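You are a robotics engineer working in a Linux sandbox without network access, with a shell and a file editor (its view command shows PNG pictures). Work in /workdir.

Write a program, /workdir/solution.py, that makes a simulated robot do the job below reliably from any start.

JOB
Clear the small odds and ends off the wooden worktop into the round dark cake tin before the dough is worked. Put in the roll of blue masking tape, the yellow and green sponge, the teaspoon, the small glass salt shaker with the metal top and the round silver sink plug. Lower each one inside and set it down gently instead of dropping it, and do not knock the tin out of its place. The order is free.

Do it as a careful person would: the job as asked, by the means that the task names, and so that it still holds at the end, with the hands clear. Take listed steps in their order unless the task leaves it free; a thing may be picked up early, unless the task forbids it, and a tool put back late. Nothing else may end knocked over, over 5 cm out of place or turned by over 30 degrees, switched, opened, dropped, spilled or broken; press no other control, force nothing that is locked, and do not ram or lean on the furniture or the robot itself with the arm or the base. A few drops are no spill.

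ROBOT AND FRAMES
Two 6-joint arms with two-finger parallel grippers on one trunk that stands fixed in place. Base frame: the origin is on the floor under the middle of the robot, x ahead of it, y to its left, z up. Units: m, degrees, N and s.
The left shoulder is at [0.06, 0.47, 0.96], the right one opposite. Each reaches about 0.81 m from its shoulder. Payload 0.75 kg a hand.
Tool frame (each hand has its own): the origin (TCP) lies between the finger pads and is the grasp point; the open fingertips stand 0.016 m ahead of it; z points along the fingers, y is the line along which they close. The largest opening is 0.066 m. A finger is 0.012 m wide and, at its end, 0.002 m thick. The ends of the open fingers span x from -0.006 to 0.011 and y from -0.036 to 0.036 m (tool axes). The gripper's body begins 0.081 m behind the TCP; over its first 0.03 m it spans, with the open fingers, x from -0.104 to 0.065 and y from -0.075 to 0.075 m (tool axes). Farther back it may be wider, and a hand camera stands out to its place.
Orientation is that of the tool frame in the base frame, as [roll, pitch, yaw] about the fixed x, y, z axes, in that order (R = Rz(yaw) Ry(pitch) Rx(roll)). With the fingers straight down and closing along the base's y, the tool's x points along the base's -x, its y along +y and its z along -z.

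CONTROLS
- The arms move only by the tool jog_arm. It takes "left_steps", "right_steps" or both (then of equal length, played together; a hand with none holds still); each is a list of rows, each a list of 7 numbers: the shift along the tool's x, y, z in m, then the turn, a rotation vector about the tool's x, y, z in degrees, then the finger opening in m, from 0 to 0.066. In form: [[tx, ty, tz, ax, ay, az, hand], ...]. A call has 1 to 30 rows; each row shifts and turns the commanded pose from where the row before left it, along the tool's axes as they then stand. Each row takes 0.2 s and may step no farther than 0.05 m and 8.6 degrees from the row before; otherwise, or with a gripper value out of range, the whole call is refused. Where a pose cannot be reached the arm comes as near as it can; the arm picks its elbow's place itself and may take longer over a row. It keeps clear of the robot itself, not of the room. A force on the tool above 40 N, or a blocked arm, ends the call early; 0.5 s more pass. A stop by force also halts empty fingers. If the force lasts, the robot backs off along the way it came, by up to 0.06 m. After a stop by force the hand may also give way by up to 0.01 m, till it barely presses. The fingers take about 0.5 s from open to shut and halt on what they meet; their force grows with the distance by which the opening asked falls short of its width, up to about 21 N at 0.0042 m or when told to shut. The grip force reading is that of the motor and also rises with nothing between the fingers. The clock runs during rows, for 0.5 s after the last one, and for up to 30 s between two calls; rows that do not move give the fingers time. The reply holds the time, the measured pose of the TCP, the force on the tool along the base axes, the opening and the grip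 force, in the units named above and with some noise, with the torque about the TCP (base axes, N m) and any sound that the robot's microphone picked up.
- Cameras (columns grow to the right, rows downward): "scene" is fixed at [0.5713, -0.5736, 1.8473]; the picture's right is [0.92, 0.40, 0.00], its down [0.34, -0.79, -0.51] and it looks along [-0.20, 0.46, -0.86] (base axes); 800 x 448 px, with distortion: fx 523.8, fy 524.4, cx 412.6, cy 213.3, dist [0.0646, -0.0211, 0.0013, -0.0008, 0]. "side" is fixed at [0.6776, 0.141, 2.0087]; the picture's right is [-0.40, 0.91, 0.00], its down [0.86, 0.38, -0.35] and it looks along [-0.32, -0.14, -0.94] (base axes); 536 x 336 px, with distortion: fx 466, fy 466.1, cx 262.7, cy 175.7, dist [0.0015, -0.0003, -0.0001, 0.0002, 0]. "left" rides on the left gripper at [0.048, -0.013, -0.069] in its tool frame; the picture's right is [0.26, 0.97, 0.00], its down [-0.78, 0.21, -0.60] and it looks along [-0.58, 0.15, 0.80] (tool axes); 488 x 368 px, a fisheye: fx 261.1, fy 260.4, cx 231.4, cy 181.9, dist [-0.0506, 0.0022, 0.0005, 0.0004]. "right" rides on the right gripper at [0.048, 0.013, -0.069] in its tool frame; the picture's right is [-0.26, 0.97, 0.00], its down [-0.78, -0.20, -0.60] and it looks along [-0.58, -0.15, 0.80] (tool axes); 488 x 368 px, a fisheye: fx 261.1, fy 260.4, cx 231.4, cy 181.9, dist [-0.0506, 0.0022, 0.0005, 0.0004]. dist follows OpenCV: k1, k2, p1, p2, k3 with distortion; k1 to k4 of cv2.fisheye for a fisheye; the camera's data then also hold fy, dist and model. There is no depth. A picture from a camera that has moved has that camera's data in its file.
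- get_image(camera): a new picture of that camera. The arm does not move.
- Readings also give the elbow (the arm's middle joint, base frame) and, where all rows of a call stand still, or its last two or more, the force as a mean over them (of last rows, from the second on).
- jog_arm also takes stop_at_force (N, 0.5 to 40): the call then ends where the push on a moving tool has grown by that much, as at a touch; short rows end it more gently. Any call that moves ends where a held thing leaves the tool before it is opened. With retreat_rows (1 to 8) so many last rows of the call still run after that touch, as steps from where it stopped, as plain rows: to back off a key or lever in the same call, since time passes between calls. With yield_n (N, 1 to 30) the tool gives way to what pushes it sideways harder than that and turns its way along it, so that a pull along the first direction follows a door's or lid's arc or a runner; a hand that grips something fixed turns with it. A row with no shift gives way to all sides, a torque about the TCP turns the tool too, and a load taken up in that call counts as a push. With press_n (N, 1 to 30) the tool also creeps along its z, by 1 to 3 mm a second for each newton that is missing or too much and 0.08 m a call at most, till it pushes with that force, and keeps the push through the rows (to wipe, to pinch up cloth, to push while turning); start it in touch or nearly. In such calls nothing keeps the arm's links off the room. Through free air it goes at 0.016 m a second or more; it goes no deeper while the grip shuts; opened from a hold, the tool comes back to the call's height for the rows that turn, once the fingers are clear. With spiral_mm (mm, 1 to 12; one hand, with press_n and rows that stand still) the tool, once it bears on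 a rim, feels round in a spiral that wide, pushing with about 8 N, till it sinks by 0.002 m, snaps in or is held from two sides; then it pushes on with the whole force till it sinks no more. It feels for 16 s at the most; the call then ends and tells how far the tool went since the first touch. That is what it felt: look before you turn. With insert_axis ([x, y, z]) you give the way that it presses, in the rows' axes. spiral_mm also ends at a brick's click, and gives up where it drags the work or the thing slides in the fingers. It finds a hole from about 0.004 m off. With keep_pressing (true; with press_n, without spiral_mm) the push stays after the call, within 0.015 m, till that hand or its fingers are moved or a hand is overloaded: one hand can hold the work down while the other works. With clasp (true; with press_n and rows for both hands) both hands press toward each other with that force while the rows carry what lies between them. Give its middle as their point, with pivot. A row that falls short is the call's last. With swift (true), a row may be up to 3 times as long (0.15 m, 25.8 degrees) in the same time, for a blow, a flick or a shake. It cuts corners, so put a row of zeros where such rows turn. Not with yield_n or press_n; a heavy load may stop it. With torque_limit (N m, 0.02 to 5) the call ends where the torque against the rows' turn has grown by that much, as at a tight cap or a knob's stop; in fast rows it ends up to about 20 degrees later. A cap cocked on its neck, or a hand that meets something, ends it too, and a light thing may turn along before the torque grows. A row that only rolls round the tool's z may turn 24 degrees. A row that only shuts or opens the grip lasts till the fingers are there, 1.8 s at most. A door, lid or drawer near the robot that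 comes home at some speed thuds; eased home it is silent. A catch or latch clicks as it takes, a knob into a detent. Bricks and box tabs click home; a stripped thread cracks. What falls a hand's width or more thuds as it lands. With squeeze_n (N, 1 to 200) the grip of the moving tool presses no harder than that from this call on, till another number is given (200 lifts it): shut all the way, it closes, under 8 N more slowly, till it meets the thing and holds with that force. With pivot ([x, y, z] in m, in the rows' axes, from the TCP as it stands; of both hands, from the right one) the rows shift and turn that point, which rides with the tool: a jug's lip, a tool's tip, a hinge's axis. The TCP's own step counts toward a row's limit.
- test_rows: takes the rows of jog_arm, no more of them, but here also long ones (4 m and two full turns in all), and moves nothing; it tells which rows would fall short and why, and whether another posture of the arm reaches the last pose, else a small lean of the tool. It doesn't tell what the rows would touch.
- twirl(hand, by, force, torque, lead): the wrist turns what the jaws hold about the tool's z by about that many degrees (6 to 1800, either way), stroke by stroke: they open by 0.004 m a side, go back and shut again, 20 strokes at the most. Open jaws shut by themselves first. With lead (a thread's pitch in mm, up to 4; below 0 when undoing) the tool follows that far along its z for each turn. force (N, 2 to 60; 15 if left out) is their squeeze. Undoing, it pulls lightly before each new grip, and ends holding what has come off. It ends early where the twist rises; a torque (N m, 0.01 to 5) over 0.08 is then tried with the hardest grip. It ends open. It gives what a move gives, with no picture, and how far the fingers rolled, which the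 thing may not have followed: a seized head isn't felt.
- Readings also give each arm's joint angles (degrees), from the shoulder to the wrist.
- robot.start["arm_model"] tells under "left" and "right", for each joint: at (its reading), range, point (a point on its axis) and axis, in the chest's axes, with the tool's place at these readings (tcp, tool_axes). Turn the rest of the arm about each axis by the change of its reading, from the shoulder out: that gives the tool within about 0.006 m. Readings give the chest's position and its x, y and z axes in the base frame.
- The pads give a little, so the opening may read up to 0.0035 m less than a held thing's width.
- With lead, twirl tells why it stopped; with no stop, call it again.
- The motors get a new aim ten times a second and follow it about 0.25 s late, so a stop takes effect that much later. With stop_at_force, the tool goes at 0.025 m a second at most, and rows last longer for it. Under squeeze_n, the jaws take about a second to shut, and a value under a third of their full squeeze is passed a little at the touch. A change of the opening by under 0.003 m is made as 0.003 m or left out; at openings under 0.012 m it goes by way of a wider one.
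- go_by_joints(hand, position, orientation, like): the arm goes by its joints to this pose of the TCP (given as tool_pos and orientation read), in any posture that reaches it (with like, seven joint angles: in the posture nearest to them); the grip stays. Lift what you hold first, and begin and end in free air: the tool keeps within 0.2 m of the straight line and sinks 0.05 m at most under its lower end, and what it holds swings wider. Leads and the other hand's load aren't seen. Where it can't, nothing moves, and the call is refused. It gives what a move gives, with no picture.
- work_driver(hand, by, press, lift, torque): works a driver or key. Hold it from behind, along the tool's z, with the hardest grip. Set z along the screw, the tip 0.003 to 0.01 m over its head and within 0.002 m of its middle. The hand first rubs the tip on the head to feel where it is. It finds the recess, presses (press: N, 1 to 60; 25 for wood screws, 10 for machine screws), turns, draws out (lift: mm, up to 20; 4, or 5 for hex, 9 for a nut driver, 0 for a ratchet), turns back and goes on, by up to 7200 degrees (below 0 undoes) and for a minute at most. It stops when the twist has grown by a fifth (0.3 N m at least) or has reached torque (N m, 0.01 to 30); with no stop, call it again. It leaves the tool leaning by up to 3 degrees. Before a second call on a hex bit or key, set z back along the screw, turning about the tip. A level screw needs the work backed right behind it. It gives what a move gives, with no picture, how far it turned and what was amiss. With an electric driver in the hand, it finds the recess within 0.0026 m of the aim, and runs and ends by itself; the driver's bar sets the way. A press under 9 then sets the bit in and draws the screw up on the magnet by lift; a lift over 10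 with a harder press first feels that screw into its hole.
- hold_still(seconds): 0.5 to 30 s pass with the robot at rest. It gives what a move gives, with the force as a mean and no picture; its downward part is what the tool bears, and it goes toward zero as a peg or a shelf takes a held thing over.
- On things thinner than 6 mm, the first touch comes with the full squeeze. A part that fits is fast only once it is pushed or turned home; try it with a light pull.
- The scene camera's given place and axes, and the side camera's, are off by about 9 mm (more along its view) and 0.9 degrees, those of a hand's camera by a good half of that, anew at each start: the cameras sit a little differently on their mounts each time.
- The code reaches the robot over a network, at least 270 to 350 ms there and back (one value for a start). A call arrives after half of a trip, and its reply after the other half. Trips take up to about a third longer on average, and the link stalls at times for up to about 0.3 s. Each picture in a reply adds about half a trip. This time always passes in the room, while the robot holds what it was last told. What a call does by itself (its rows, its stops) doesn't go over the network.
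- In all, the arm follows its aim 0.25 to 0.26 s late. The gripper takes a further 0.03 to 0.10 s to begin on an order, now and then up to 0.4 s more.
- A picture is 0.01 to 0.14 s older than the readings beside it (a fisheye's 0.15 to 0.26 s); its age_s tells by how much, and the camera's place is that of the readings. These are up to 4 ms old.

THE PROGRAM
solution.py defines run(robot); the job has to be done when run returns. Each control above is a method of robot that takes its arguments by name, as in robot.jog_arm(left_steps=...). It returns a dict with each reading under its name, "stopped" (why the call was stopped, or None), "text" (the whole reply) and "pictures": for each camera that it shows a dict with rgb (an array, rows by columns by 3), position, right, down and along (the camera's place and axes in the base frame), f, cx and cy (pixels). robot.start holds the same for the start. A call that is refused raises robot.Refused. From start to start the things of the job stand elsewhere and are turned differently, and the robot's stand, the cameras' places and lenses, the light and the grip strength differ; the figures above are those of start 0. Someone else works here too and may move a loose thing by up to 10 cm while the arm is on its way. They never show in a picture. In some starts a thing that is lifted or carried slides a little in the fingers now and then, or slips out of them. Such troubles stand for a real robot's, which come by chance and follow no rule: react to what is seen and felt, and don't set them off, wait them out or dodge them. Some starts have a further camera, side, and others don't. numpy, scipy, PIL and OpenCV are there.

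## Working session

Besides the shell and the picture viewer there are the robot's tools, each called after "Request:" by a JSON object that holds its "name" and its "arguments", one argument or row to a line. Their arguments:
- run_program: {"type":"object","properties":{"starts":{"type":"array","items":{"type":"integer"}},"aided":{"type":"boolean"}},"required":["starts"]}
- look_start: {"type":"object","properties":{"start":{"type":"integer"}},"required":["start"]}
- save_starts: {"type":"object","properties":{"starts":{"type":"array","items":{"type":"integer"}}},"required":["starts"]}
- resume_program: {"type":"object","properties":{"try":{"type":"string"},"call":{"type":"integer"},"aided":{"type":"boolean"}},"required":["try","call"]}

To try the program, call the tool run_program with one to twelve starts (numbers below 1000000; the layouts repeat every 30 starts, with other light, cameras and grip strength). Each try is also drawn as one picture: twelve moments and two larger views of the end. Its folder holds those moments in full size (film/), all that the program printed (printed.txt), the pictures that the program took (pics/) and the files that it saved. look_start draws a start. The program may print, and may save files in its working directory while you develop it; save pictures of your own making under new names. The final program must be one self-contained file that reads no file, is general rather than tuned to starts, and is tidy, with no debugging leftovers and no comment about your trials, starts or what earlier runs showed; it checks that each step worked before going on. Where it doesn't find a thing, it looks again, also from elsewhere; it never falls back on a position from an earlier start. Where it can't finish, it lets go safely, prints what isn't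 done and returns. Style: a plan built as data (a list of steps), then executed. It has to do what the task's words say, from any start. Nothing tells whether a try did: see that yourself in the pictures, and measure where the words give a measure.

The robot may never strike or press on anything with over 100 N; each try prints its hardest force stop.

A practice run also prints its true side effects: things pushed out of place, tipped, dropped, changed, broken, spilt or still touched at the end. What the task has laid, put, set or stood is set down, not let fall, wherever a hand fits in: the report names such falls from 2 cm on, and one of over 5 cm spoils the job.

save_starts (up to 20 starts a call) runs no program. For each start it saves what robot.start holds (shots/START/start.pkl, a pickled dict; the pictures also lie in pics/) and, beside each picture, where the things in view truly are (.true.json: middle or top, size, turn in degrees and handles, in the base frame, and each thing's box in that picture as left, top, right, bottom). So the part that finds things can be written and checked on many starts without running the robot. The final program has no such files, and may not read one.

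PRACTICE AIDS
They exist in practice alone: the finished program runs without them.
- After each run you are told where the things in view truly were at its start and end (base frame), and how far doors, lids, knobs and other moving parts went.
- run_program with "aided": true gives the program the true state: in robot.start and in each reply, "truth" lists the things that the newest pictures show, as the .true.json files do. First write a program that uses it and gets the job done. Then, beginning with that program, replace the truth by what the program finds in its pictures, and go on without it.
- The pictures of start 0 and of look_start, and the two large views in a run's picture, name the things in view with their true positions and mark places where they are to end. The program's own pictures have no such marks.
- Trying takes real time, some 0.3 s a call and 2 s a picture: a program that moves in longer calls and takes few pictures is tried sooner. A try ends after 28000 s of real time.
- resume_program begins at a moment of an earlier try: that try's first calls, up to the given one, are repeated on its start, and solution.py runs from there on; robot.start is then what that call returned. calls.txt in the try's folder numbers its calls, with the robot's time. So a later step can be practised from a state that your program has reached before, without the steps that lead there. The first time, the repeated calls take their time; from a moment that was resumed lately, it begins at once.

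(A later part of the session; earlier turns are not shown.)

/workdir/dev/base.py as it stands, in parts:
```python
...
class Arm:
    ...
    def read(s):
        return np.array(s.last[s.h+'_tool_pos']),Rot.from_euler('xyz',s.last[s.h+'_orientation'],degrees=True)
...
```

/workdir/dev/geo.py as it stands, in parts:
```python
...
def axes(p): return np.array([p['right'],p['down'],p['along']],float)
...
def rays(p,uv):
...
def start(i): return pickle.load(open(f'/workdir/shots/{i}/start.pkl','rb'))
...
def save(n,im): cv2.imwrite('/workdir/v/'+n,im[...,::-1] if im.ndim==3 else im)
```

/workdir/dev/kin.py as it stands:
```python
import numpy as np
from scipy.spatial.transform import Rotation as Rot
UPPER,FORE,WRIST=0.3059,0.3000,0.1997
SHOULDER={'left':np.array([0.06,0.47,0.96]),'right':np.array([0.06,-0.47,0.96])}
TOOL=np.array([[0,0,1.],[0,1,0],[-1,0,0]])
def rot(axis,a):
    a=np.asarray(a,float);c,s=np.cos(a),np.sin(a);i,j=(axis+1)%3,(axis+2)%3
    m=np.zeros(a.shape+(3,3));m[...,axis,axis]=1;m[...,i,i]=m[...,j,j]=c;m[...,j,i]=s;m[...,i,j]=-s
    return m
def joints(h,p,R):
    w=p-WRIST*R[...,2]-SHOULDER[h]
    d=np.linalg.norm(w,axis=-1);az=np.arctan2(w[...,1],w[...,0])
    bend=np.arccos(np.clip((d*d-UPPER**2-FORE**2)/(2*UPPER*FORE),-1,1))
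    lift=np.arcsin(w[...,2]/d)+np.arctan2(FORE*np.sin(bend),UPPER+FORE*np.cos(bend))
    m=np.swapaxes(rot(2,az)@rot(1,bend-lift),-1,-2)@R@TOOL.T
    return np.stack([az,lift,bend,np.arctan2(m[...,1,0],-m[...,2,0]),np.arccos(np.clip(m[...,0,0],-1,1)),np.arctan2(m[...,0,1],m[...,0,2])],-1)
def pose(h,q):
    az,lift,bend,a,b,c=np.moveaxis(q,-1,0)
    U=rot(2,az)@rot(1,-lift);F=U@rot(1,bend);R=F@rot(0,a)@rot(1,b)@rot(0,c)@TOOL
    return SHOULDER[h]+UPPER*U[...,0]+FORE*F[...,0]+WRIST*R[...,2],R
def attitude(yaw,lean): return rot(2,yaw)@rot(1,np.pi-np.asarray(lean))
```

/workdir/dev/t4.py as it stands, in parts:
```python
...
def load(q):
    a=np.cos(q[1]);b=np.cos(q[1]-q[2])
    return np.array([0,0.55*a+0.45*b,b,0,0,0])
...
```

View /workdir/v/a.jpg

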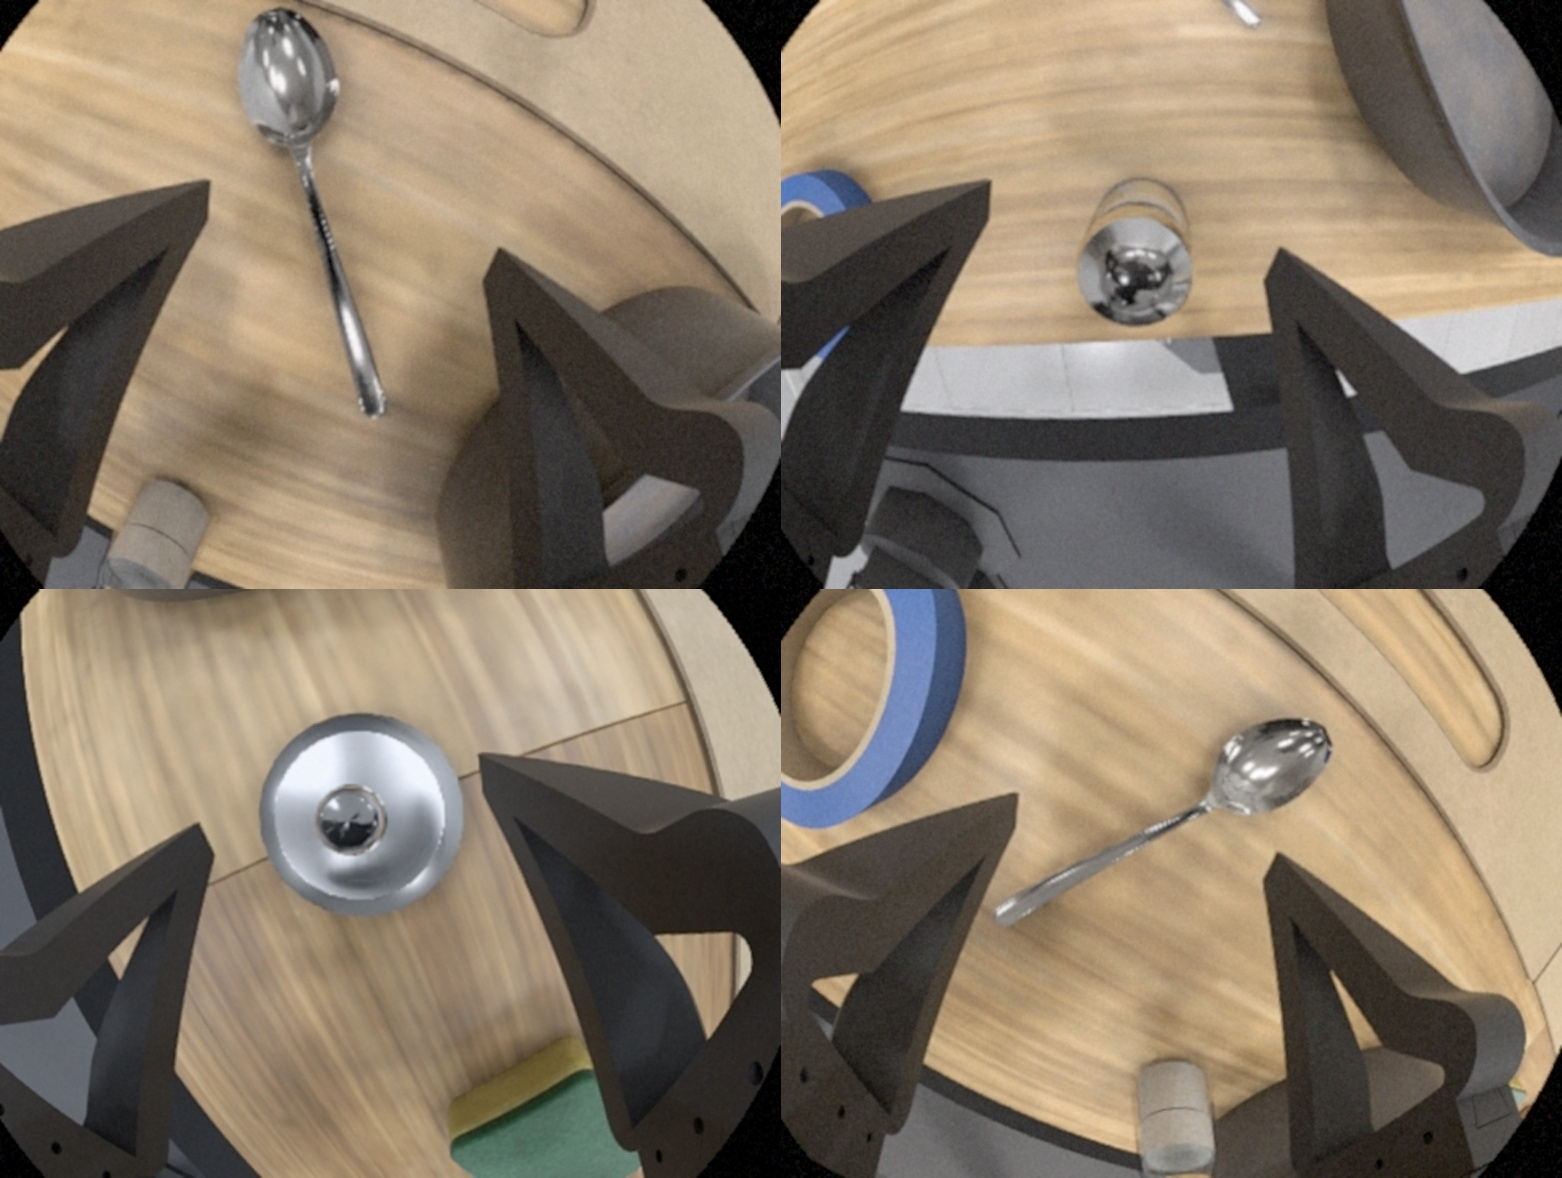

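```bash
cd /workdir; cat > dev/t6.py <<'E'
import sys; sys.path.insert(0,'/workdir/dev')
from geo import *
def pics(r): return [e for e in pickle.load(open(f'runs/{r}/log.pkl','rb')) if e[0]=='pic']
out=[]
for r in ['006_start35','007_start44','007_start47','007_start60']:
  A=pics(r)
  for h in ['left','right']:
    P=[e for e in A if e[1]==h]
    mx=np.max([cv2.GaussianBlur(e[3]['rgb'][...,0],(0,0),0.7) for e in P],0)
    e=P[0];p=dict(e[3]);pos,R=e[4]
    p['position']=R.T@(np.array(p['position'])-pos)
    for k in ['right','down','along']: p[k]=R.T@np.array(p[k])
    m=(mx<120).astype(np.uint8)
    n,lab=cv2.connectedComponents(m)
    c=max(cv2.findContours(m,cv2.RETR_EXTERNAL,cv2.CHAIN_APPROX_NONE)[0],key=len)
    cs=cv2.findContours(m,cv2.RETR_EXTERNAL,cv2.CHAIN_APPROX_NONE)[0]
    print(r,h,p['position'].round(4),[e[5] for e in P][:2])
    for c in cs:
        if len(c)<300: continue
        ap=cv2.approxPolyDP(c,1.5,True)[:,0]
        for u in ap:
            if 60<u[0]<420 and 80<u[1]<345:
                d=rays(p,u)[0]; sg=np.sign((p['position']+d*0.09)[1])
                t=(sg*0.033-p['position'][1])/d[1]; X=p['position']+t*d
                print('  ',tuple(u.tolist()),(X*1e3).round(1),end='')
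        print()
    out.append(mx)
save('a.jpg',np.vstack([np.hstack(out[i:i+4]) for i in (0,4)]))
E
python dev/t6.py | cut -c1-900
```

```text
006_start35 left [ 0.0477 -0.0124 -0.0695] [0.066, 0.066]
   (310, 165) [ 2.1 33.  17.1]   (302, 180) [-6.1 33.  17.6]   (312, 255) [-13.7  33.  -16.7]   (371, 207) [ 17.6  33.  -25.5]
   (147, 128) [  2.2 -33.   16.7]   (136, 129) [  9.1 -33.    1.6]   (64, 341) [ -6.2 -33.  -60.4]   (72, 339) [-10.8 -33.  -58.3]   (78, 330) [-13.4 -33.  -54.9]   (102, 250) [-11.3 -33.  -30.8]   (119, 206) [ -9.9 -33.  -14.1]   (146, 148) [ -7.9 -33.   18.6]
006_start35 right [ 0.048   0.0116 -0.0693] [0.066, 0.066]
   (147, 148) [ 10.1 -33.   18. ]   (87, 186) [ 22.9 -33.  -23. ]   (136, 343) [-14.6 -33.  -49.6]   (143, 244) [ -6.9 -33.  -17. ]   (155, 171) [  0.3 -33.   15.6]   (154, 162) [  3.  -33.   18.3]
   (311, 109) [ 7.6 33.  23.6]   (313, 132) [-3.6 33.  25.3]   (353, 214) [ -7.   33.  -20.5]   (375, 272) [ -8.7  33.  -40. ]   (387, 312) [ -9.8  33.  -51.2]   (394, 322) [ -7.4  33.  -55. ]   (402, 322) [ -2.9  33.  -56.9]   (405, 327) [ -2.2  33.  -58.4]   (370, 119) [ 25.9  33.  -27.8]
007_start44 left [ 0.0481 -0.0123 -0.0695] [0.066, 0.066]
   (317, 154) [ 8.7 33.  15.8]   (309, 168) [ 1.2 33.  16.7]   (308, 174) [-0.8 33.  15.1]   (321, 249) [ -7.6  33.  -18.6]   (327, 332) [-14.2  33.  -46.1]   (374, 191) [ 21.4  33.  -23. ]
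   (160, 116) [ -2.5 -33.   40.2]   (99, 127) [ 23.4 -33.  -26.2]   (74, 324) [ -9.4 -33.  -54.6]   (82, 322) [-14.7 -33.  -51.9]   (90, 310) [-18.5 -33.  -46.6]   (115, 233) [-16.9 -33.  -19.2]   (140, 173) [-15.4 -33.   11.8]   (158, 137) [-15.1 -33.   42.7]
007_start44 right [ 0.0482  0.0114 -0.0692] [0.066, 0.066]
   (154, 154) [  5.6 -33.   20.8]   (92, 194) [ 20.7 -33.  -23.4]   (142, 336) [-16.3 -33.  -46.4]   (150, 243) [ -9.7 -33.  -14. ]   (162, 172) [ -3.4 -33.   20.3]
   (307, 118) [-1.6 33.  36. ]   (309, 139) [-13.5  33.   37.7]   (325, 170) [-13.7  33.   11.8]   (350, 229) [-15.7  33.  -18.4]   (377, 311) [-17.7  33.  -47.3]   (381, 317) [-15.9  33.  -50. ]   (390, 318) [ -9.7  33.  -52.9]   (396, 339) [ -9.7  33.  -58.7]   (396, 344) [-10.5  33.  -59.8]   (369, 131) [ 22.9  33.  -26.6]
007_start47 left [ 0.0483 -0.0125 -0.0694] [0.066, 0.066]
   (334, 168) [13.  33.   0.3]   (323, 187) [ 4.3 33.   0.6]   (338, 281) [ -3.7  33.  -33.7]   (342, 330) [ -7.1  33.  -48.4]   (393, 314) [ 11.6  33.  -53.4]   (368, 244) [ 11.9  33.  -32.7]   (369, 242) [ 12.5  33.  -32.5]   (402, 284) [ 16.8  33.  -48.7]   (393, 207) [ 23.9  33.  -31.7]   (342, 171) [15.3 33.  -4.9]
   (142, 120) [ 10.1 -33.    7.7]   (139, 119) [ 12.2 -33.    3.8]   (82, 132) [ 26.5 -33.  -33.8]   (68, 335) [ -6.9 -33.  -58.3]   (82, 284) [ -5.6 -33.  -45.1]   (100, 233) [ -4.1 -33.  -30.1]   (140, 147) [ -1.  -33.    8.6]
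007_start47 right [ 0.0467  0.0118 -0.0689] [0.066, 0.066]
   (153, 151) [  4.3 -33.   23.4]   (148, 152) [  6.6 -33.   18.7]   (106, 180) [ 16.9 -33.  -13.8]   (144, 314) [-17.9 -33.  -38.1]   (151, 238) [-12.3 -33.  -10.4]   (162, 172) [ -6.3 -33.   22.5]
   (321, 111) [11.8 33.   7.5]   (322, 133) [ 2.7 33.   9.2]   (349, 184) [ -0.   33.  -16.7]   (369, 230) [ -2.1  33.  -32.2]   (390, 288) [ -3.9  33.  -48. ]   (398, 318) [ -5.1  33.  -55.2]   (406, 329) [ -2.8  33.  -58.9]   (414, 329) [  0.9  33.  -60.3]   (416, 332) [  1.3  33.  -61.1]   (410, 129) [ 29.5  33.  -41.6]   (355, 116) [ 22.2  33.  -20.7]
007_start60 left [ 0.0481 -0.0128 -0.0694] [0.066, 0.066]
   (311, 155) [ 4.7 33.  21.6]   (302, 174) [-5.3 33.  21.4]   (316, 271) [-14.2  33.  -23.1]   (321, 336) [-18.6  33.  -45.8]   (386, 204) [ 22.   33.  -28.8]   (316, 156) [ 7.  33.  17.1]
   (130, 113) [ 18.9 -33.   -7.8]   (61, 291) [  4.6 -33.  -52.9]   (83, 230) [  6.6 -33.  -38.9]   (102, 187) [  8.5 -33.  -26.9]   (129, 137) [ 11.  -33.   -7.1]
007_start60 right [ 0.0478  0.0134 -0.0693] [0.066, 0.066]
   (124, 146) [ 18.5 -33.    5.5]   (93, 162) [ 24.5 -33.  -13.9]   (65, 231) [ 20.6 -33.  -36.9]   (91, 207) [ 17.1 -33.  -24.7]   (112, 267) [  1.6 -33.  -32.9]   (121, 218) [  5.1 -33.  -16.8]   (133, 171) [  9.2 -33.    3.1]   (132, 161) [ 11.9 -33.    5.7]
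   (300, 102) [ 5.8 33.  36.4]   (299, 111) [-1.2 33.  42.7]   (302, 129) [-10.5  33.   42. ]   (318, 160) [-10.8  33.   14.2]   (347, 228) [-12.7  33.  -20.8]   (370, 294) [-13.5  33.  -43.7]   (380, 335) [-14.9  33.  -55.4]   (386, 114) [ 30.9  33.  -37. ]
```

View /workdir/v/a.jpg

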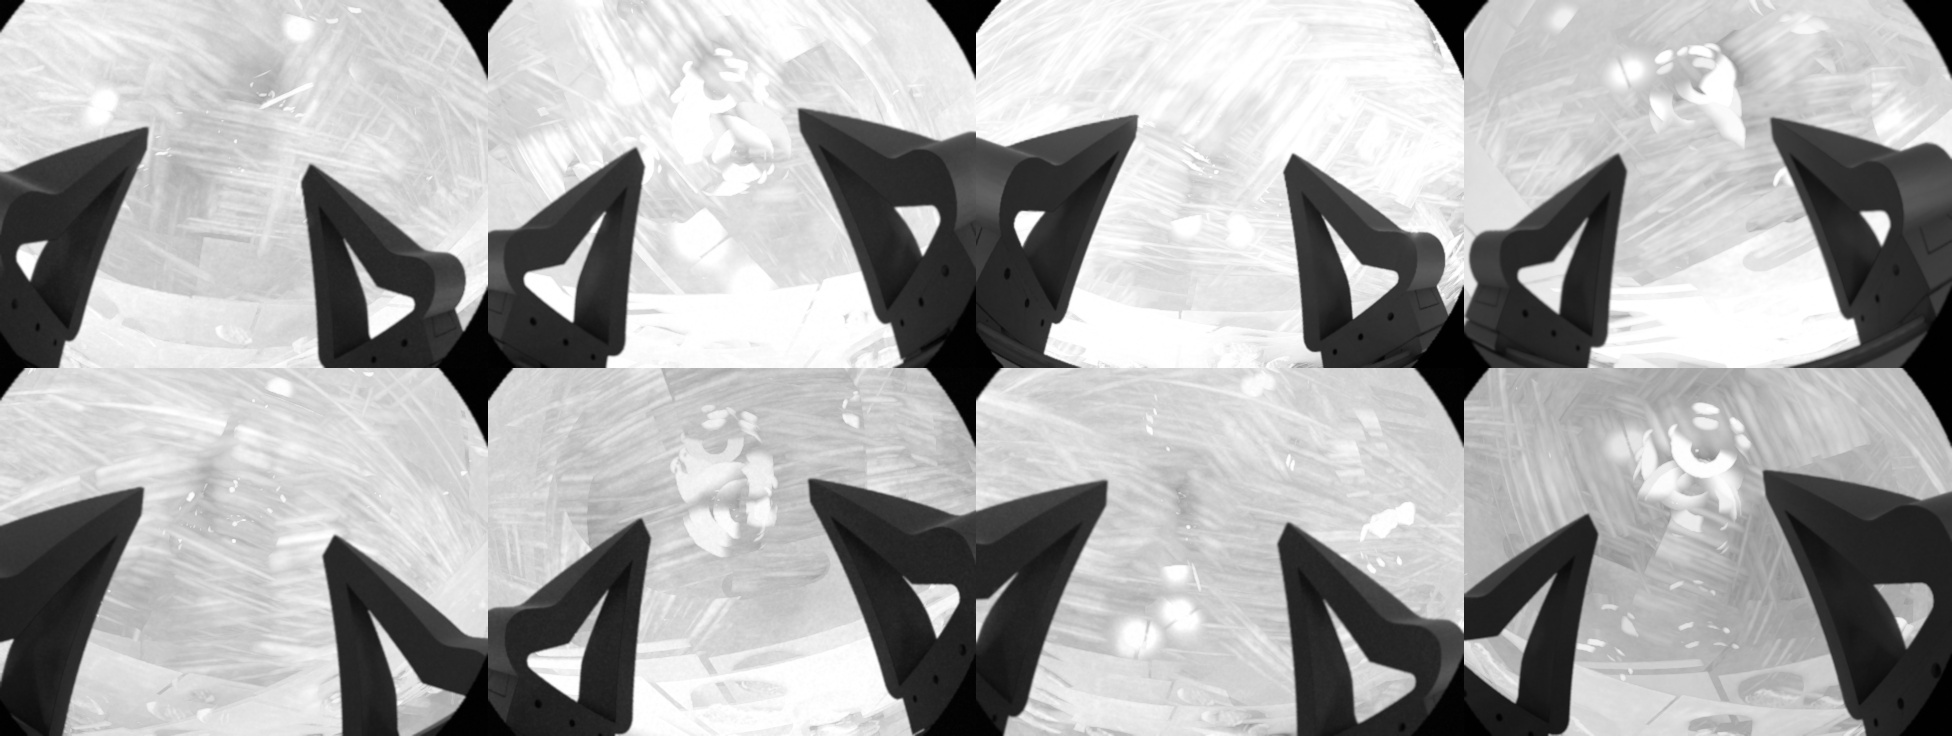

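```bash
cd /workdir; cat > dev/vis.py <<'E'
import numpy as np, cv2
from scipy.spatial.transform import Rotation as Rot
from kin import rot
class View:
    def __init__(s,pic,origin=None,axes=None,pivot=None):
        s.pic=pic
        s.origin=np.array(pic['position'],float) if origin is None else origin
        s.axes=np.array([pic['right'],pic['down'],pic['along']],float) if axes is None else axes
        s.pivot=s.origin if pivot is None else pivot
        s.maps={}
    def project(s,P):
        p=s.pic;c=(P-s.origin)@s.axes.T;k=p['dist']
        if p['model']=='fisheye':
            r=np.hypot(c[...,0],c[...,1])+1e-9;t=np.arctan2(r,c[...,2]);t2=t*t
            g=t*(1+t2*(k[0]+t2*(k[1]+t2*(k[2]+t2*k[3]))))/r
            x,y=c[...,0]*g,c[...,1]*g
        else:
            a,b=c[...,0]/c[...,2],c[...,1]/c[...,2];r2=a*a+b*b
            g=1+r2*(k[0]+r2*(k[1]+r2*k[4]))
            x=a*g+2*k[2]*a*b+k[3]*(r2+2*a*a);y=b*g+k[2]*(r2+2*b*b)+2*k[3]*a*b
        return np.stack([x*p['f']+p['cx'],y*p['fy']+p['cy']],-1)
    def evidence(s,kind):
        if kind not in s.maps:
            r,g,b=cv2.split(cv2.GaussianBlur(s.pic['rgb'].astype(np.float32),(0,0),0.7))
            warm=(r-b)/(r+b+20)
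            if kind=='blue': e=(-warm-0.05)/0.2
            elif kind=='green': e=(g-np.maximum(r,b))/(g+np.maximum(r,b)+20)/0.12
            elif kind=='metal':
                w0=np.median(warm[(warm>0.15)&(r>80)]);e=(w0-warm-0.05)/0.2
            elif kind=='dark':
                r0=np.median(r[(warm>0.15)&(r>80)]);e=np.log(0.8*r0/(r+5))/0.8
            s.maps[kind]=np.clip(e,0,1).astype(np.float32)
        return s.maps[kind]
    def sample(s,kind,uv):
        uv=uv.astype(np.float32)
        return cv2.remap(s.evidence(kind),uv[...,0],uv[...,1],cv2.INTER_LINEAR,borderValue=float('nan'))
def pixels(view,P,st):
    w=P@rot(2,st[3]).T+st[:3]-view.pivot
    return view.project(w@Rot.from_rotvec(st[4:]).as_matrix()+view.pivot)
def outline(view,P,st,n=64):
    uv=pixels(view,P,st);i=cv2.convexHull(uv.astype(np.float32),returnPoints=False)[:,0];i=np.r_[i,i[0]]
    run=np.r_[0,np.cumsum(np.linalg.norm(np.diff(uv[i],axis=0),axis=1))]
    t=(np.arange(n)+0.5)/n*run[-1]
    at=lambda t:np.stack([np.interp(t%run[-1],run,c) for c in P[i].T],-1)
    d=pixels(view,at(t+1),st)-pixels(view,at(t-1),st)
    d/=np.linalg.norm(d,axis=1,keepdims=True)+1e-9
    return at(t),np.c_[d[:,1],-d[:,0]]
def edges(view,part,st,reach):
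    P,kind,sign=part
    Q,n=outline(view,P,st);uv=pixels(view,Q,st)
    t=np.arange(-reach-2,reach+2.1,0.5)
    e=sign*view.sample(kind,uv[:,None]+t[:,None]*n[:,None])
    step=(e[:,:-8]+e[:,1:-7]+e[:,2:-6]+e[:,3:-5]-e[:,5:-3]-e[:,6:-2]-e[:,7:-1]-e[:,8:])/4
    seen=np.isfinite(step[:,len(t)//2-4]);step=np.nan_to_num(step);t=t[4:-4]
    k=np.argmax(step*(1-0.3*(t/reach)**2),axis=1);top=step[np.arange(len(k)),k]
    w=np.clip(step-0.6*top[:,None],0,None)*(abs(t-t[k][:,None])<=2)+1e-9*(t==0)
    off=(w@t)/w.sum(1)
    return Q,n,((uv*n).sum(1)+off),np.clip((top-0.15)/0.3,0,1),seen
def fit(views,parts,st,prior,sigma,reaches=(12,8,5,3,3)):
    st=np.array(st,float);sigma=np.asarray(sigma,float)
    for reach in reaches:
        found=[(v,*edges(v,p,st,reach)) for v in views for p in parts]
        miss=lambda s:np.concatenate([(pixels(v,Q,s)*n).sum(1)-goal for v,Q,n,goal,_,_ in found])
        strong=np.concatenate([f[4] for f in found]);seen=np.concatenate([f[5] for f in found])
        r=miss(st);J=np.stack([(miss(st+1e-4*d)-r)/1e-4 for d in np.eye(7)],1);step=np.zeros(7)
        for scale in (reach,reach/2,reach/3,reach/3):
            w=strong/(1+((r+J@step)/scale)**2)**2/16
            step=np.linalg.solve(J.T*w@J+np.diag(sigma**-2),(prior-st)/sigma**2-J.T@(w*r))
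        st+=step
    r=r+J@step
    return st,(strong*(abs(r)<1.5)).sum()/max(seen.sum(),1),(found,r,strong)
def ring(r,z,n=48):
    a=np.arange(n)*2*np.pi/n
    return np.c_[r*np.cos(a),r*np.sin(a),np.full(n,z)]
def draw(view,parts,st,im=None,k=1,col=(255,0,255)):
    im=cv2.resize(view.pic['rgb'],None,fx=k,fy=k,interpolation=cv2.INTER_CUBIC) if im is None else im
    for P,_,_ in parts:
        for u in pixels(view,outline(view,P,st)[0],st): cv2.circle(im,tuple(((u+.5)*k-.5).round().astype(int).tolist()),1 if k>1 else 0,col,-1)
    return im
E
cat > dev/t6.py <<'E'
import sys; sys.path.insert(0,'/workdir/dev')
from geo import *
from vis import *
from scipy.optimize import least_squares
def pics(r): return [e for e in pickle.load(open(f'runs/{r}/log.pkl','rb')) if e[0]=='pic']
def toolview(p,pos,R):
    v=View(p); return View(p,R.T@(v.origin-pos),v.axes@R)
V=[]
for r in ['006_start35','007_start44','007_start47','007_start60']:
  A=pics(r)
  for h in ['left','right']:
    P=[e for e in A if e[1]==h]; e=P[0];p=dict(e[3]);p['rgb']=np.max([e[3]['rgb'] for e in P],0)
    V.append(toolview(p,*e[4]))
for i in range(30):
    s=start(i)
    for h in ['left','right']:
        V.append(toolview(s['pictures'][h],np.array(s[h+'_tool_pos']),Rot.from_euler('xyz',s[h+'_orientation'],degrees=True).as_matrix()))
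for v in V:
    r=cv2.GaussianBlur(v.pic['rgb'][...,0].astype(np.float32),(0,0),0.7)
    v.maps['finger']=np.clip(np.log(160/(r+5))/1.0,0,1).astype(np.float32)
def wedge(m,sg):
    zt,a0,b0,t0,a1,b1,t1=m;g=0.033
    tip=np.array([[-a0,g,zt],[b0,g,zt],[b0,g+t0,zt],[-a0,g+t0,zt]]);z=-0.025
    base=np.array([[-a1,g,z],[b1,g,z],[b1,g+t1,z],[-a1,g+t1,z]])
    return np.vstack([tip,base])*[1,sg,1]
m=np.array([.016,.006,.006,.002,.016,.016,.02])
sig=[.005,.005,.005,1e-6,.008,.008,.008]
for it in range(3):
    parts=[(wedge(m,s),'finger',1) for s in (1,-1)];S=[];D=[]
    for v in V:
        best=max((fit([v],parts,[x,y,0,0,0,0,0],np.zeros(7),sig) for x in (-.005,0,.005) for y in (-.005,0,.005)),key=lambda f:f[1])
        S.append(np.r_[best[0],best[1]]);D.append(best[2])
    S=np.array(S);ok=S[:,7]>0.42
    print(ok.sum(),'mean',(S[ok,:7].mean(0)*1e3).round(2),'sd',(S[ok,:7].std(0)*1e3).round(2),np.sort(S[:,7]).round(2)[::6])
    # barycentric update of the model
    rows=[];rhs=[]
    for v,s,(found,r,strong),o in zip(V,S,D,ok):
        if not o: continue
        s=s[:7];Jm=[];Js=[]
        for (vv,Q,n,goal,_,_),sg in zip(found,(1,-1)):
            W=wedge(m,sg);B=np.zeros((len(Q),8))
            for j,q in enumerate(Q):
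                bb=None
                for a in range(8):
                    for b in range(a):
                        t=np.clip((q-W[a])@(W[b]-W[a])/((W[b]-W[a])**2).sum(),0,1);d=np.linalg.norm(W[a]+t*(W[b]-W[a])-q)
                        if bb is None or d<bb[0]: bb=(d,a,b,t)
                B[j,bb[1]]=1-bb[3];B[j,bb[2]]=bb[3]
            f=lambda m_,s_:(pixels(v,B@wedge(m_,sg),s_)*n).sum(1)
            Jm.append(np.stack([(f(m+1e-4*d,s)-f(m,s))/1e-4 for d in np.eye(7)],1))
            Js.append(np.stack([(f(m,s+1e-4*d)-f(m,s))/1e-4 for d in np.eye(7)],1))
            strong[(0 if sg==1 else 64):(64 if sg==1 else 128)]*=Q[:,2]>-0.0245
        w=np.sqrt(strong/(1+(r/1.5)**2)**2)/2
        Jm=np.vstack([np.vstack(Jm)*w[:,None],np.zeros((7,7))]);Js=np.vstack([np.vstack(Js)*w[:,None],np.diag(1/np.array(sig))]);rr=np.r_[r*w,s/sig]
        Pj=np.eye(len(rr))-Js@np.linalg.pinv(Js)
        rows.append(Pj@Jm);rhs.append(Pj@rr)
    dm=np.linalg.lstsq(np.vstack(rows+[np.eye(7)/.003]),-np.concatenate(rhs+[np.zeros(7)]),rcond=None)[0];m=m+dm;print('model',(m*1e3).round(2))
ims=[draw(v,parts,s[:7],k=1)[60:260] for v,s in list(zip(V,S))[4:20]]
save('a.jpg',np.vstack([np.hstack(ims[i:i+4]) for i in range(0,16,4)]))
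E
time python dev/t6.py | cut -c1-900
```

```text
1 mean [ 1.49  2.66 -2.11 -0.    0.42 -0.38  0.38] sd [0. 0. 0. 0. 0. 0. 0.] [0.14 0.24 0.24 0.25 0.26 0.27 0.29 0.31 0.32 0.34 0.36 0.4 ]
model [16.36  6.02  6.21  2.18 14.72 15.02 19.69]
31 mean [ 2.51 -0.1  -2.9   0.    0.32 -0.57 -0.58] sd [3.44 2.82 2.76 0.   0.8  0.86 1.86] [0.17 0.29 0.33 0.35 0.37 0.4  0.42 0.44 0.46 0.48 0.51 0.54]
model [14.67  3.84  7.91  1.9  11.96 16.48 17.46]
40 mean [ 1.24 -0.19 -1.38  0.    0.13 -0.18 -0.26] sd [3.24 3.02 3.16 0.   1.   0.93 1.9 ] [0.29 0.34 0.38 0.4  0.41 0.43 0.45 0.46 0.48 0.49 0.51 0.53]
model [14.73  2.54  8.52  1.51 10.55 17.27 16.44]
real	0m14.583s
user	0m14.604s
sys	0m0.270s
```

View /workdir/v/a.jpg

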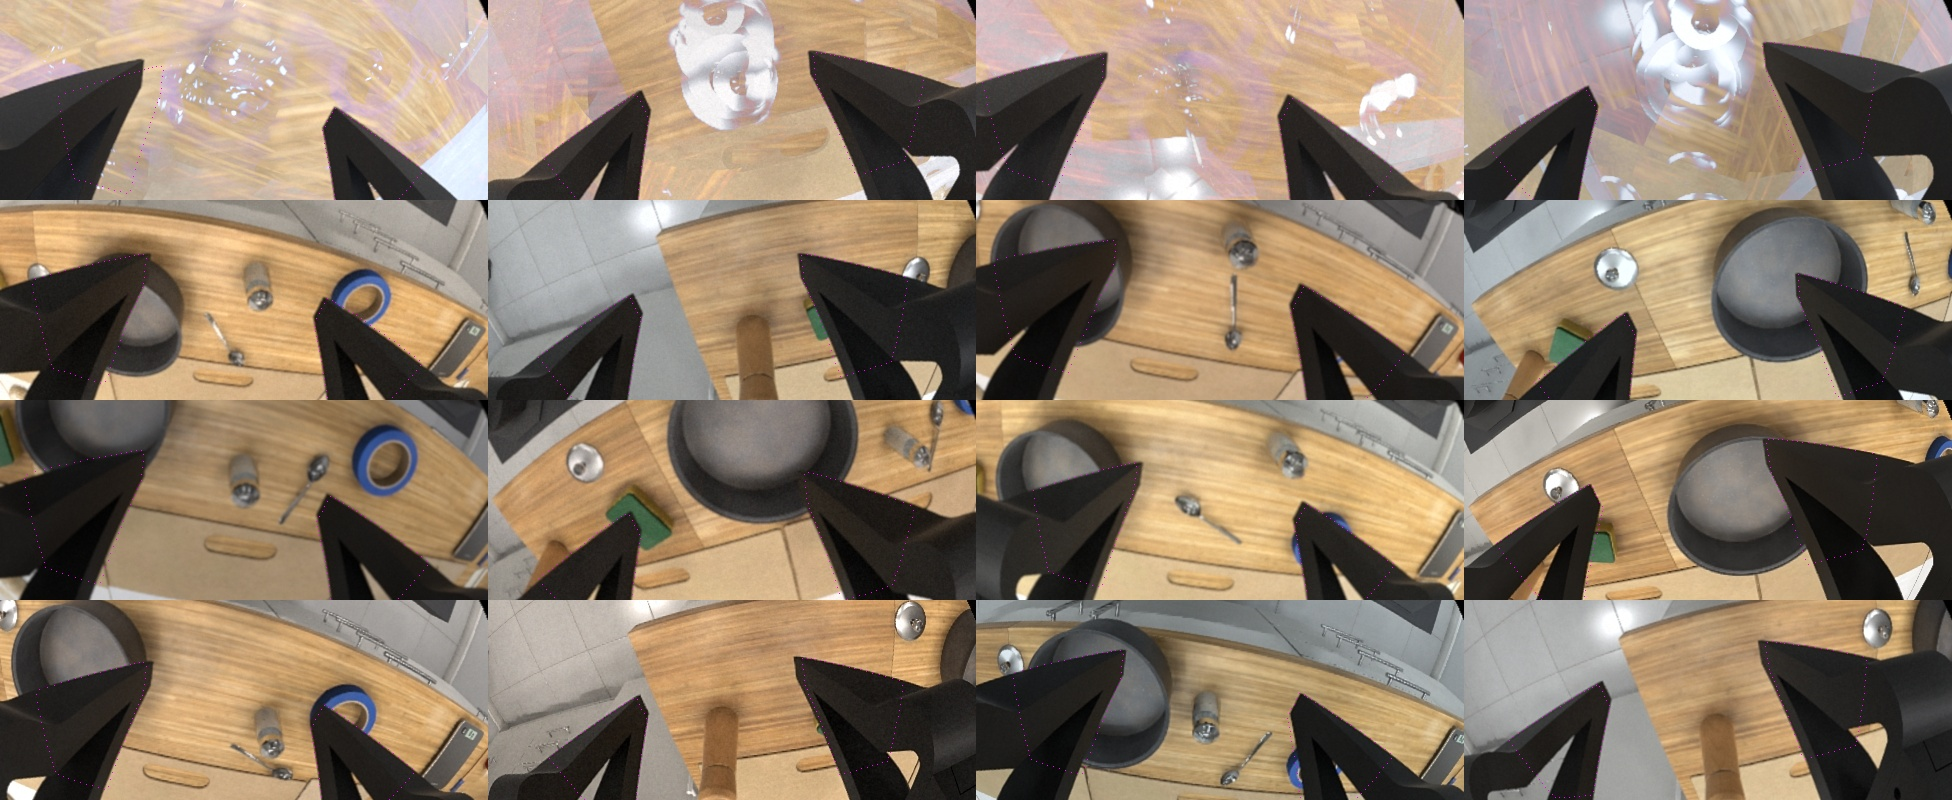

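```bash
cd /workdir; python - <<'E'
s=open('dev/t6.py').read()
s=s.replace("np.clip(np.log(160/(r+5))/1.0,0,1)","np.clip(1.2-r/150,0,1)").replace("z=-0.025","z=-0.015").replace("-0.0245","-0.0145")
s=s.replace("m=np.array([.016,.006,.006,.002,.016,.016,.02])","m=np.array([.0147,.0025,.0085,.0015,.008,.015,.013])")
s=s.replace("for x in (-.005,0,.005) for y in (-.005,0,.005)","for x in (-.007,0,.007) for y in (-.007,0,.007)").replace("sig=[.005,.005,.005,1e-6,.008,.008,.008]","sig=[.004,.004,.004,1e-6,.008,.008,.008]").replace("range(3):\n    parts","range(4):\n    parts")
s=s.replace("ims=[draw(v,parts,s[:7],k=1)[60:260] for v,s in list(zip(V,S))[4:20]]","print((S[:8]*1e3).round(1));ims=[draw(v,parts,s[:7],k=2)[170:450,150:800] for v,s in list(zip(V,S))[2:8]]").replace("ims[i:i+4]) for i in range(0,16,4)","ims[i:i+2]) for i in range(0,6,2)")
open('dev/t6.py','w').write(s)
E
time python dev/t6.py | cut -c1-900
```

```text
27 mean [ 0.5  -0.52  0.84  0.    0.03 -0.5  -0.45] sd [3.49 2.69 2.77 0.   1.24 1.11 1.79] [0.15 0.28 0.33 0.35 0.37 0.39 0.41 0.43 0.45 0.48 0.5  0.54]
model [16.54  1.65  8.63  1.28  7.87 15.71 12.74]
40 mean [-0.23  0.07  0.04  0.    0.16 -0.13 -0.16] sd [3.99 3.1  3.34 0.   1.41 1.37 1.85] [0.15 0.28 0.34 0.39 0.41 0.43 0.44 0.46 0.5  0.51 0.54 0.61]
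model [17.11  1.57  8.28  1.21  8.09 15.54 12.62]
42 mean [-0.02  0.05 -0.15  0.    0.15 -0.08 -0.1 ] sd [3.97 3.04 3.42 0.   1.37 1.37 1.74] [0.16 0.27 0.34 0.38 0.4  0.43 0.46 0.47 0.5  0.51 0.53 0.62]
model [17.16  1.52  8.22  1.2   8.07 15.52 12.5 ]
43 mean [-0.    0.1  -0.08  0.    0.12 -0.05 -0.04] sd [3.92 3.02 3.38 0.   1.34 1.35 1.71] [0.16 0.27 0.35 0.38 0.4  0.43 0.45 0.47 0.5  0.51 0.54 0.62]
model [17.21  1.52  8.18  1.19  8.06 15.51 12.51]
[[-5.700e+00 -1.000e-01 -0.000e+00 -0.000e+00 -5.000e-01  1.800e+00
   1.000e+00  6.323e+02]
 [ 8.000e-01 -7.000e-01  2.500e+00  0.000e+00 -1.000e-01 -1.400e+00
  -1.100e+00  5.703e+02]
 [-1.900e+00  2.400e+00  3.800e+00 -0.000e+00  2.000e-01  1.000e-01
   9.000e-01  5.391e+02]
 [-3.500e+00 -1.500e+00  5.100e+00  0.000e+00  1.400e+00  2.000e-01
  -2.400e+00  5.222e+02]
 [ 8.000e-01 -4.000e-01 -4.800e+00 -0.000e+00 -3.400e+00  8.000e-01
   6.500e+00  3.906e+02]
 [-1.200e+00  2.600e+00  9.000e-01 -0.000e+00  4.000e-01 -4.000e-01
   1.100e+00  6.172e+02]
 [ 2.200e+00 -5.400e+00 -6.300e+00  0.000e+00 -1.300e+00  9.000e-01
  -1.500e+00  6.007e+02]
 [ 6.600e+00 -4.700e+00 -3.000e+00  0.000e+00 -7.000e-01 -1.400e+00
  -5.200e+00  5.617e+02]]
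real	0m20.545s
user	0m20.993s
sys	0m0.134s
```

View /workdir/v/a.jpg

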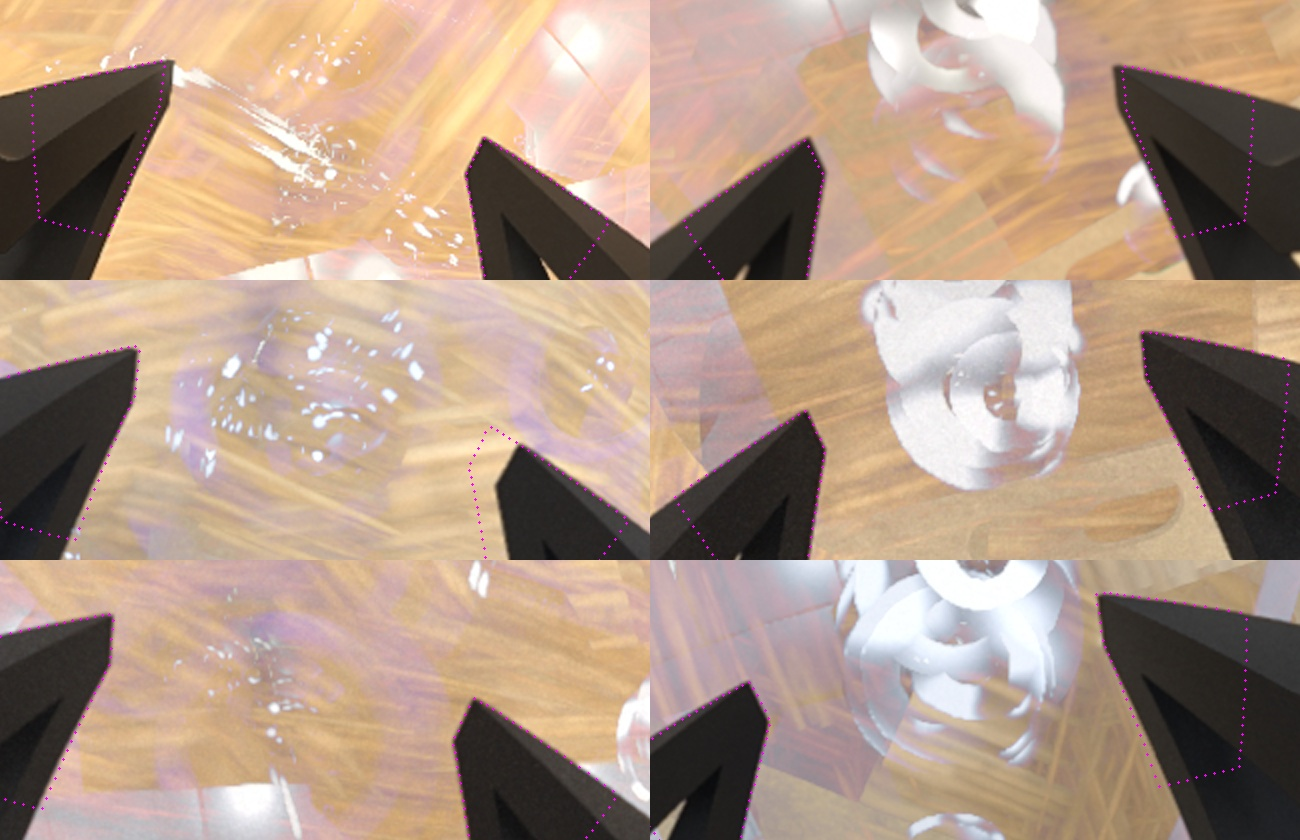

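```bash
cd /workdir; python - <<'E'
s=open('dev/t6.py').read()
s=s.replace("[x,y,0,0,0,0,0],np.zeros(7),sig) for x in (-.007,0,.007) for y in (-.007,0,.007)","[x,y,z,0,0,0,0],np.zeros(7),sig,(16,12,8,5,3,3,3)) for x in (-.005,.005) for y in (-.004,.004) for z in (-.006,.006)")
s=s.replace("sig=[.004,.004,.004,1e-6,.008,.008,.008]","sig=[.005,.005,.005,1e-6,.01,.01,.01]").replace("m=np.array([.0147,.0025,.0085,.0015,.008,.015,.013])","m=np.array([.0165,.002,.0085,.0015,.008,.015,.0125])")
s=s.replace("**2)**2)/2\n","**2)**2)\n").replace("print((S[:8]*1e3).round(1))","np.set_printoptions(suppress=True);print((S[:8]*1e3).round(1))")
open('dev/t6.py','w').write(s)
s=open('dev/vis.py').read()
s=s.replace("**2)**2/16","**2)**2*2/reach**2")
open('dev/vis.py','w').write(s)
E
time python dev/t6.py | cut -c1-900
```

```text
52 mean [ 0.41 -0.07 -0.09  0.    0.45  2.67 -0.06] sd [4.38 3.24 5.1  0.   3.68 1.68 3.29] [0.17 0.34 0.4  0.43 0.45 0.46 0.48 0.51 0.52 0.54 0.56 0.65]
model [16.92  1.67  8.2   1.29  7.78 15.93 10.89]
53 mean [ 0.07  0.04 -0.16  0.    0.68 -0.09 -0.19] sd [4.25 3.3  5.08 0.   4.97 2.92 3.98] [0.2  0.38 0.4  0.43 0.45 0.46 0.49 0.51 0.52 0.55 0.58 0.65]
model [17.07  1.66  8.14  1.23  7.76 16.07 10.48]
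54 mean [ 0.07  0.08 -0.19  0.    0.68 -0.3  -0.1 ] sd [4.19 3.29 5.06 0.   5.27 2.99 4.05] [0.2  0.37 0.4  0.43 0.45 0.46 0.5  0.51 0.52 0.56 0.59 0.65]
model [17.13  1.68  8.12  1.2   7.75 16.14 10.26]
54 mean [ 0.08  0.08 -0.23  0.    0.71 -0.33 -0.14] sd [4.19 3.29 5.06 0.   5.41 3.   4.13] [0.2  0.37 0.4  0.44 0.45 0.46 0.5  0.51 0.52 0.56 0.6  0.65]
model [17.15  1.68  8.12  1.18  7.74 16.17 10.17]
[[ -5.6  -0.4   0.6  -0.    2.9   3.6   1.8 625. ]
 [  0.6  -0.5   3.1   0.   -3.9  -3.8  -0.6 606.4]
 [ -2.3   2.7   5.7   0.    5.7   0.9  -2.3 601.6]
 [ -4.4  -2.    8.4   0.   -2.    0.7  -0.6 601.6]
 [  4.3   0.6 -13.5   0.   11.6   1.8  -4.6 648.4]
 [ -1.3   2.9   1.2  -0.   -2.8  -2.2   1.4 640.6]
 [  2.4  -5.8  -6.7  -0.    1.7   1.6  -0.7 650.3]
 [  6.8  -4.2  -3.4   0.   -3.6  -1.5  -8.  578.1]]
real	0m26.412s
user	0m26.826s
sys	0m0.152s
```

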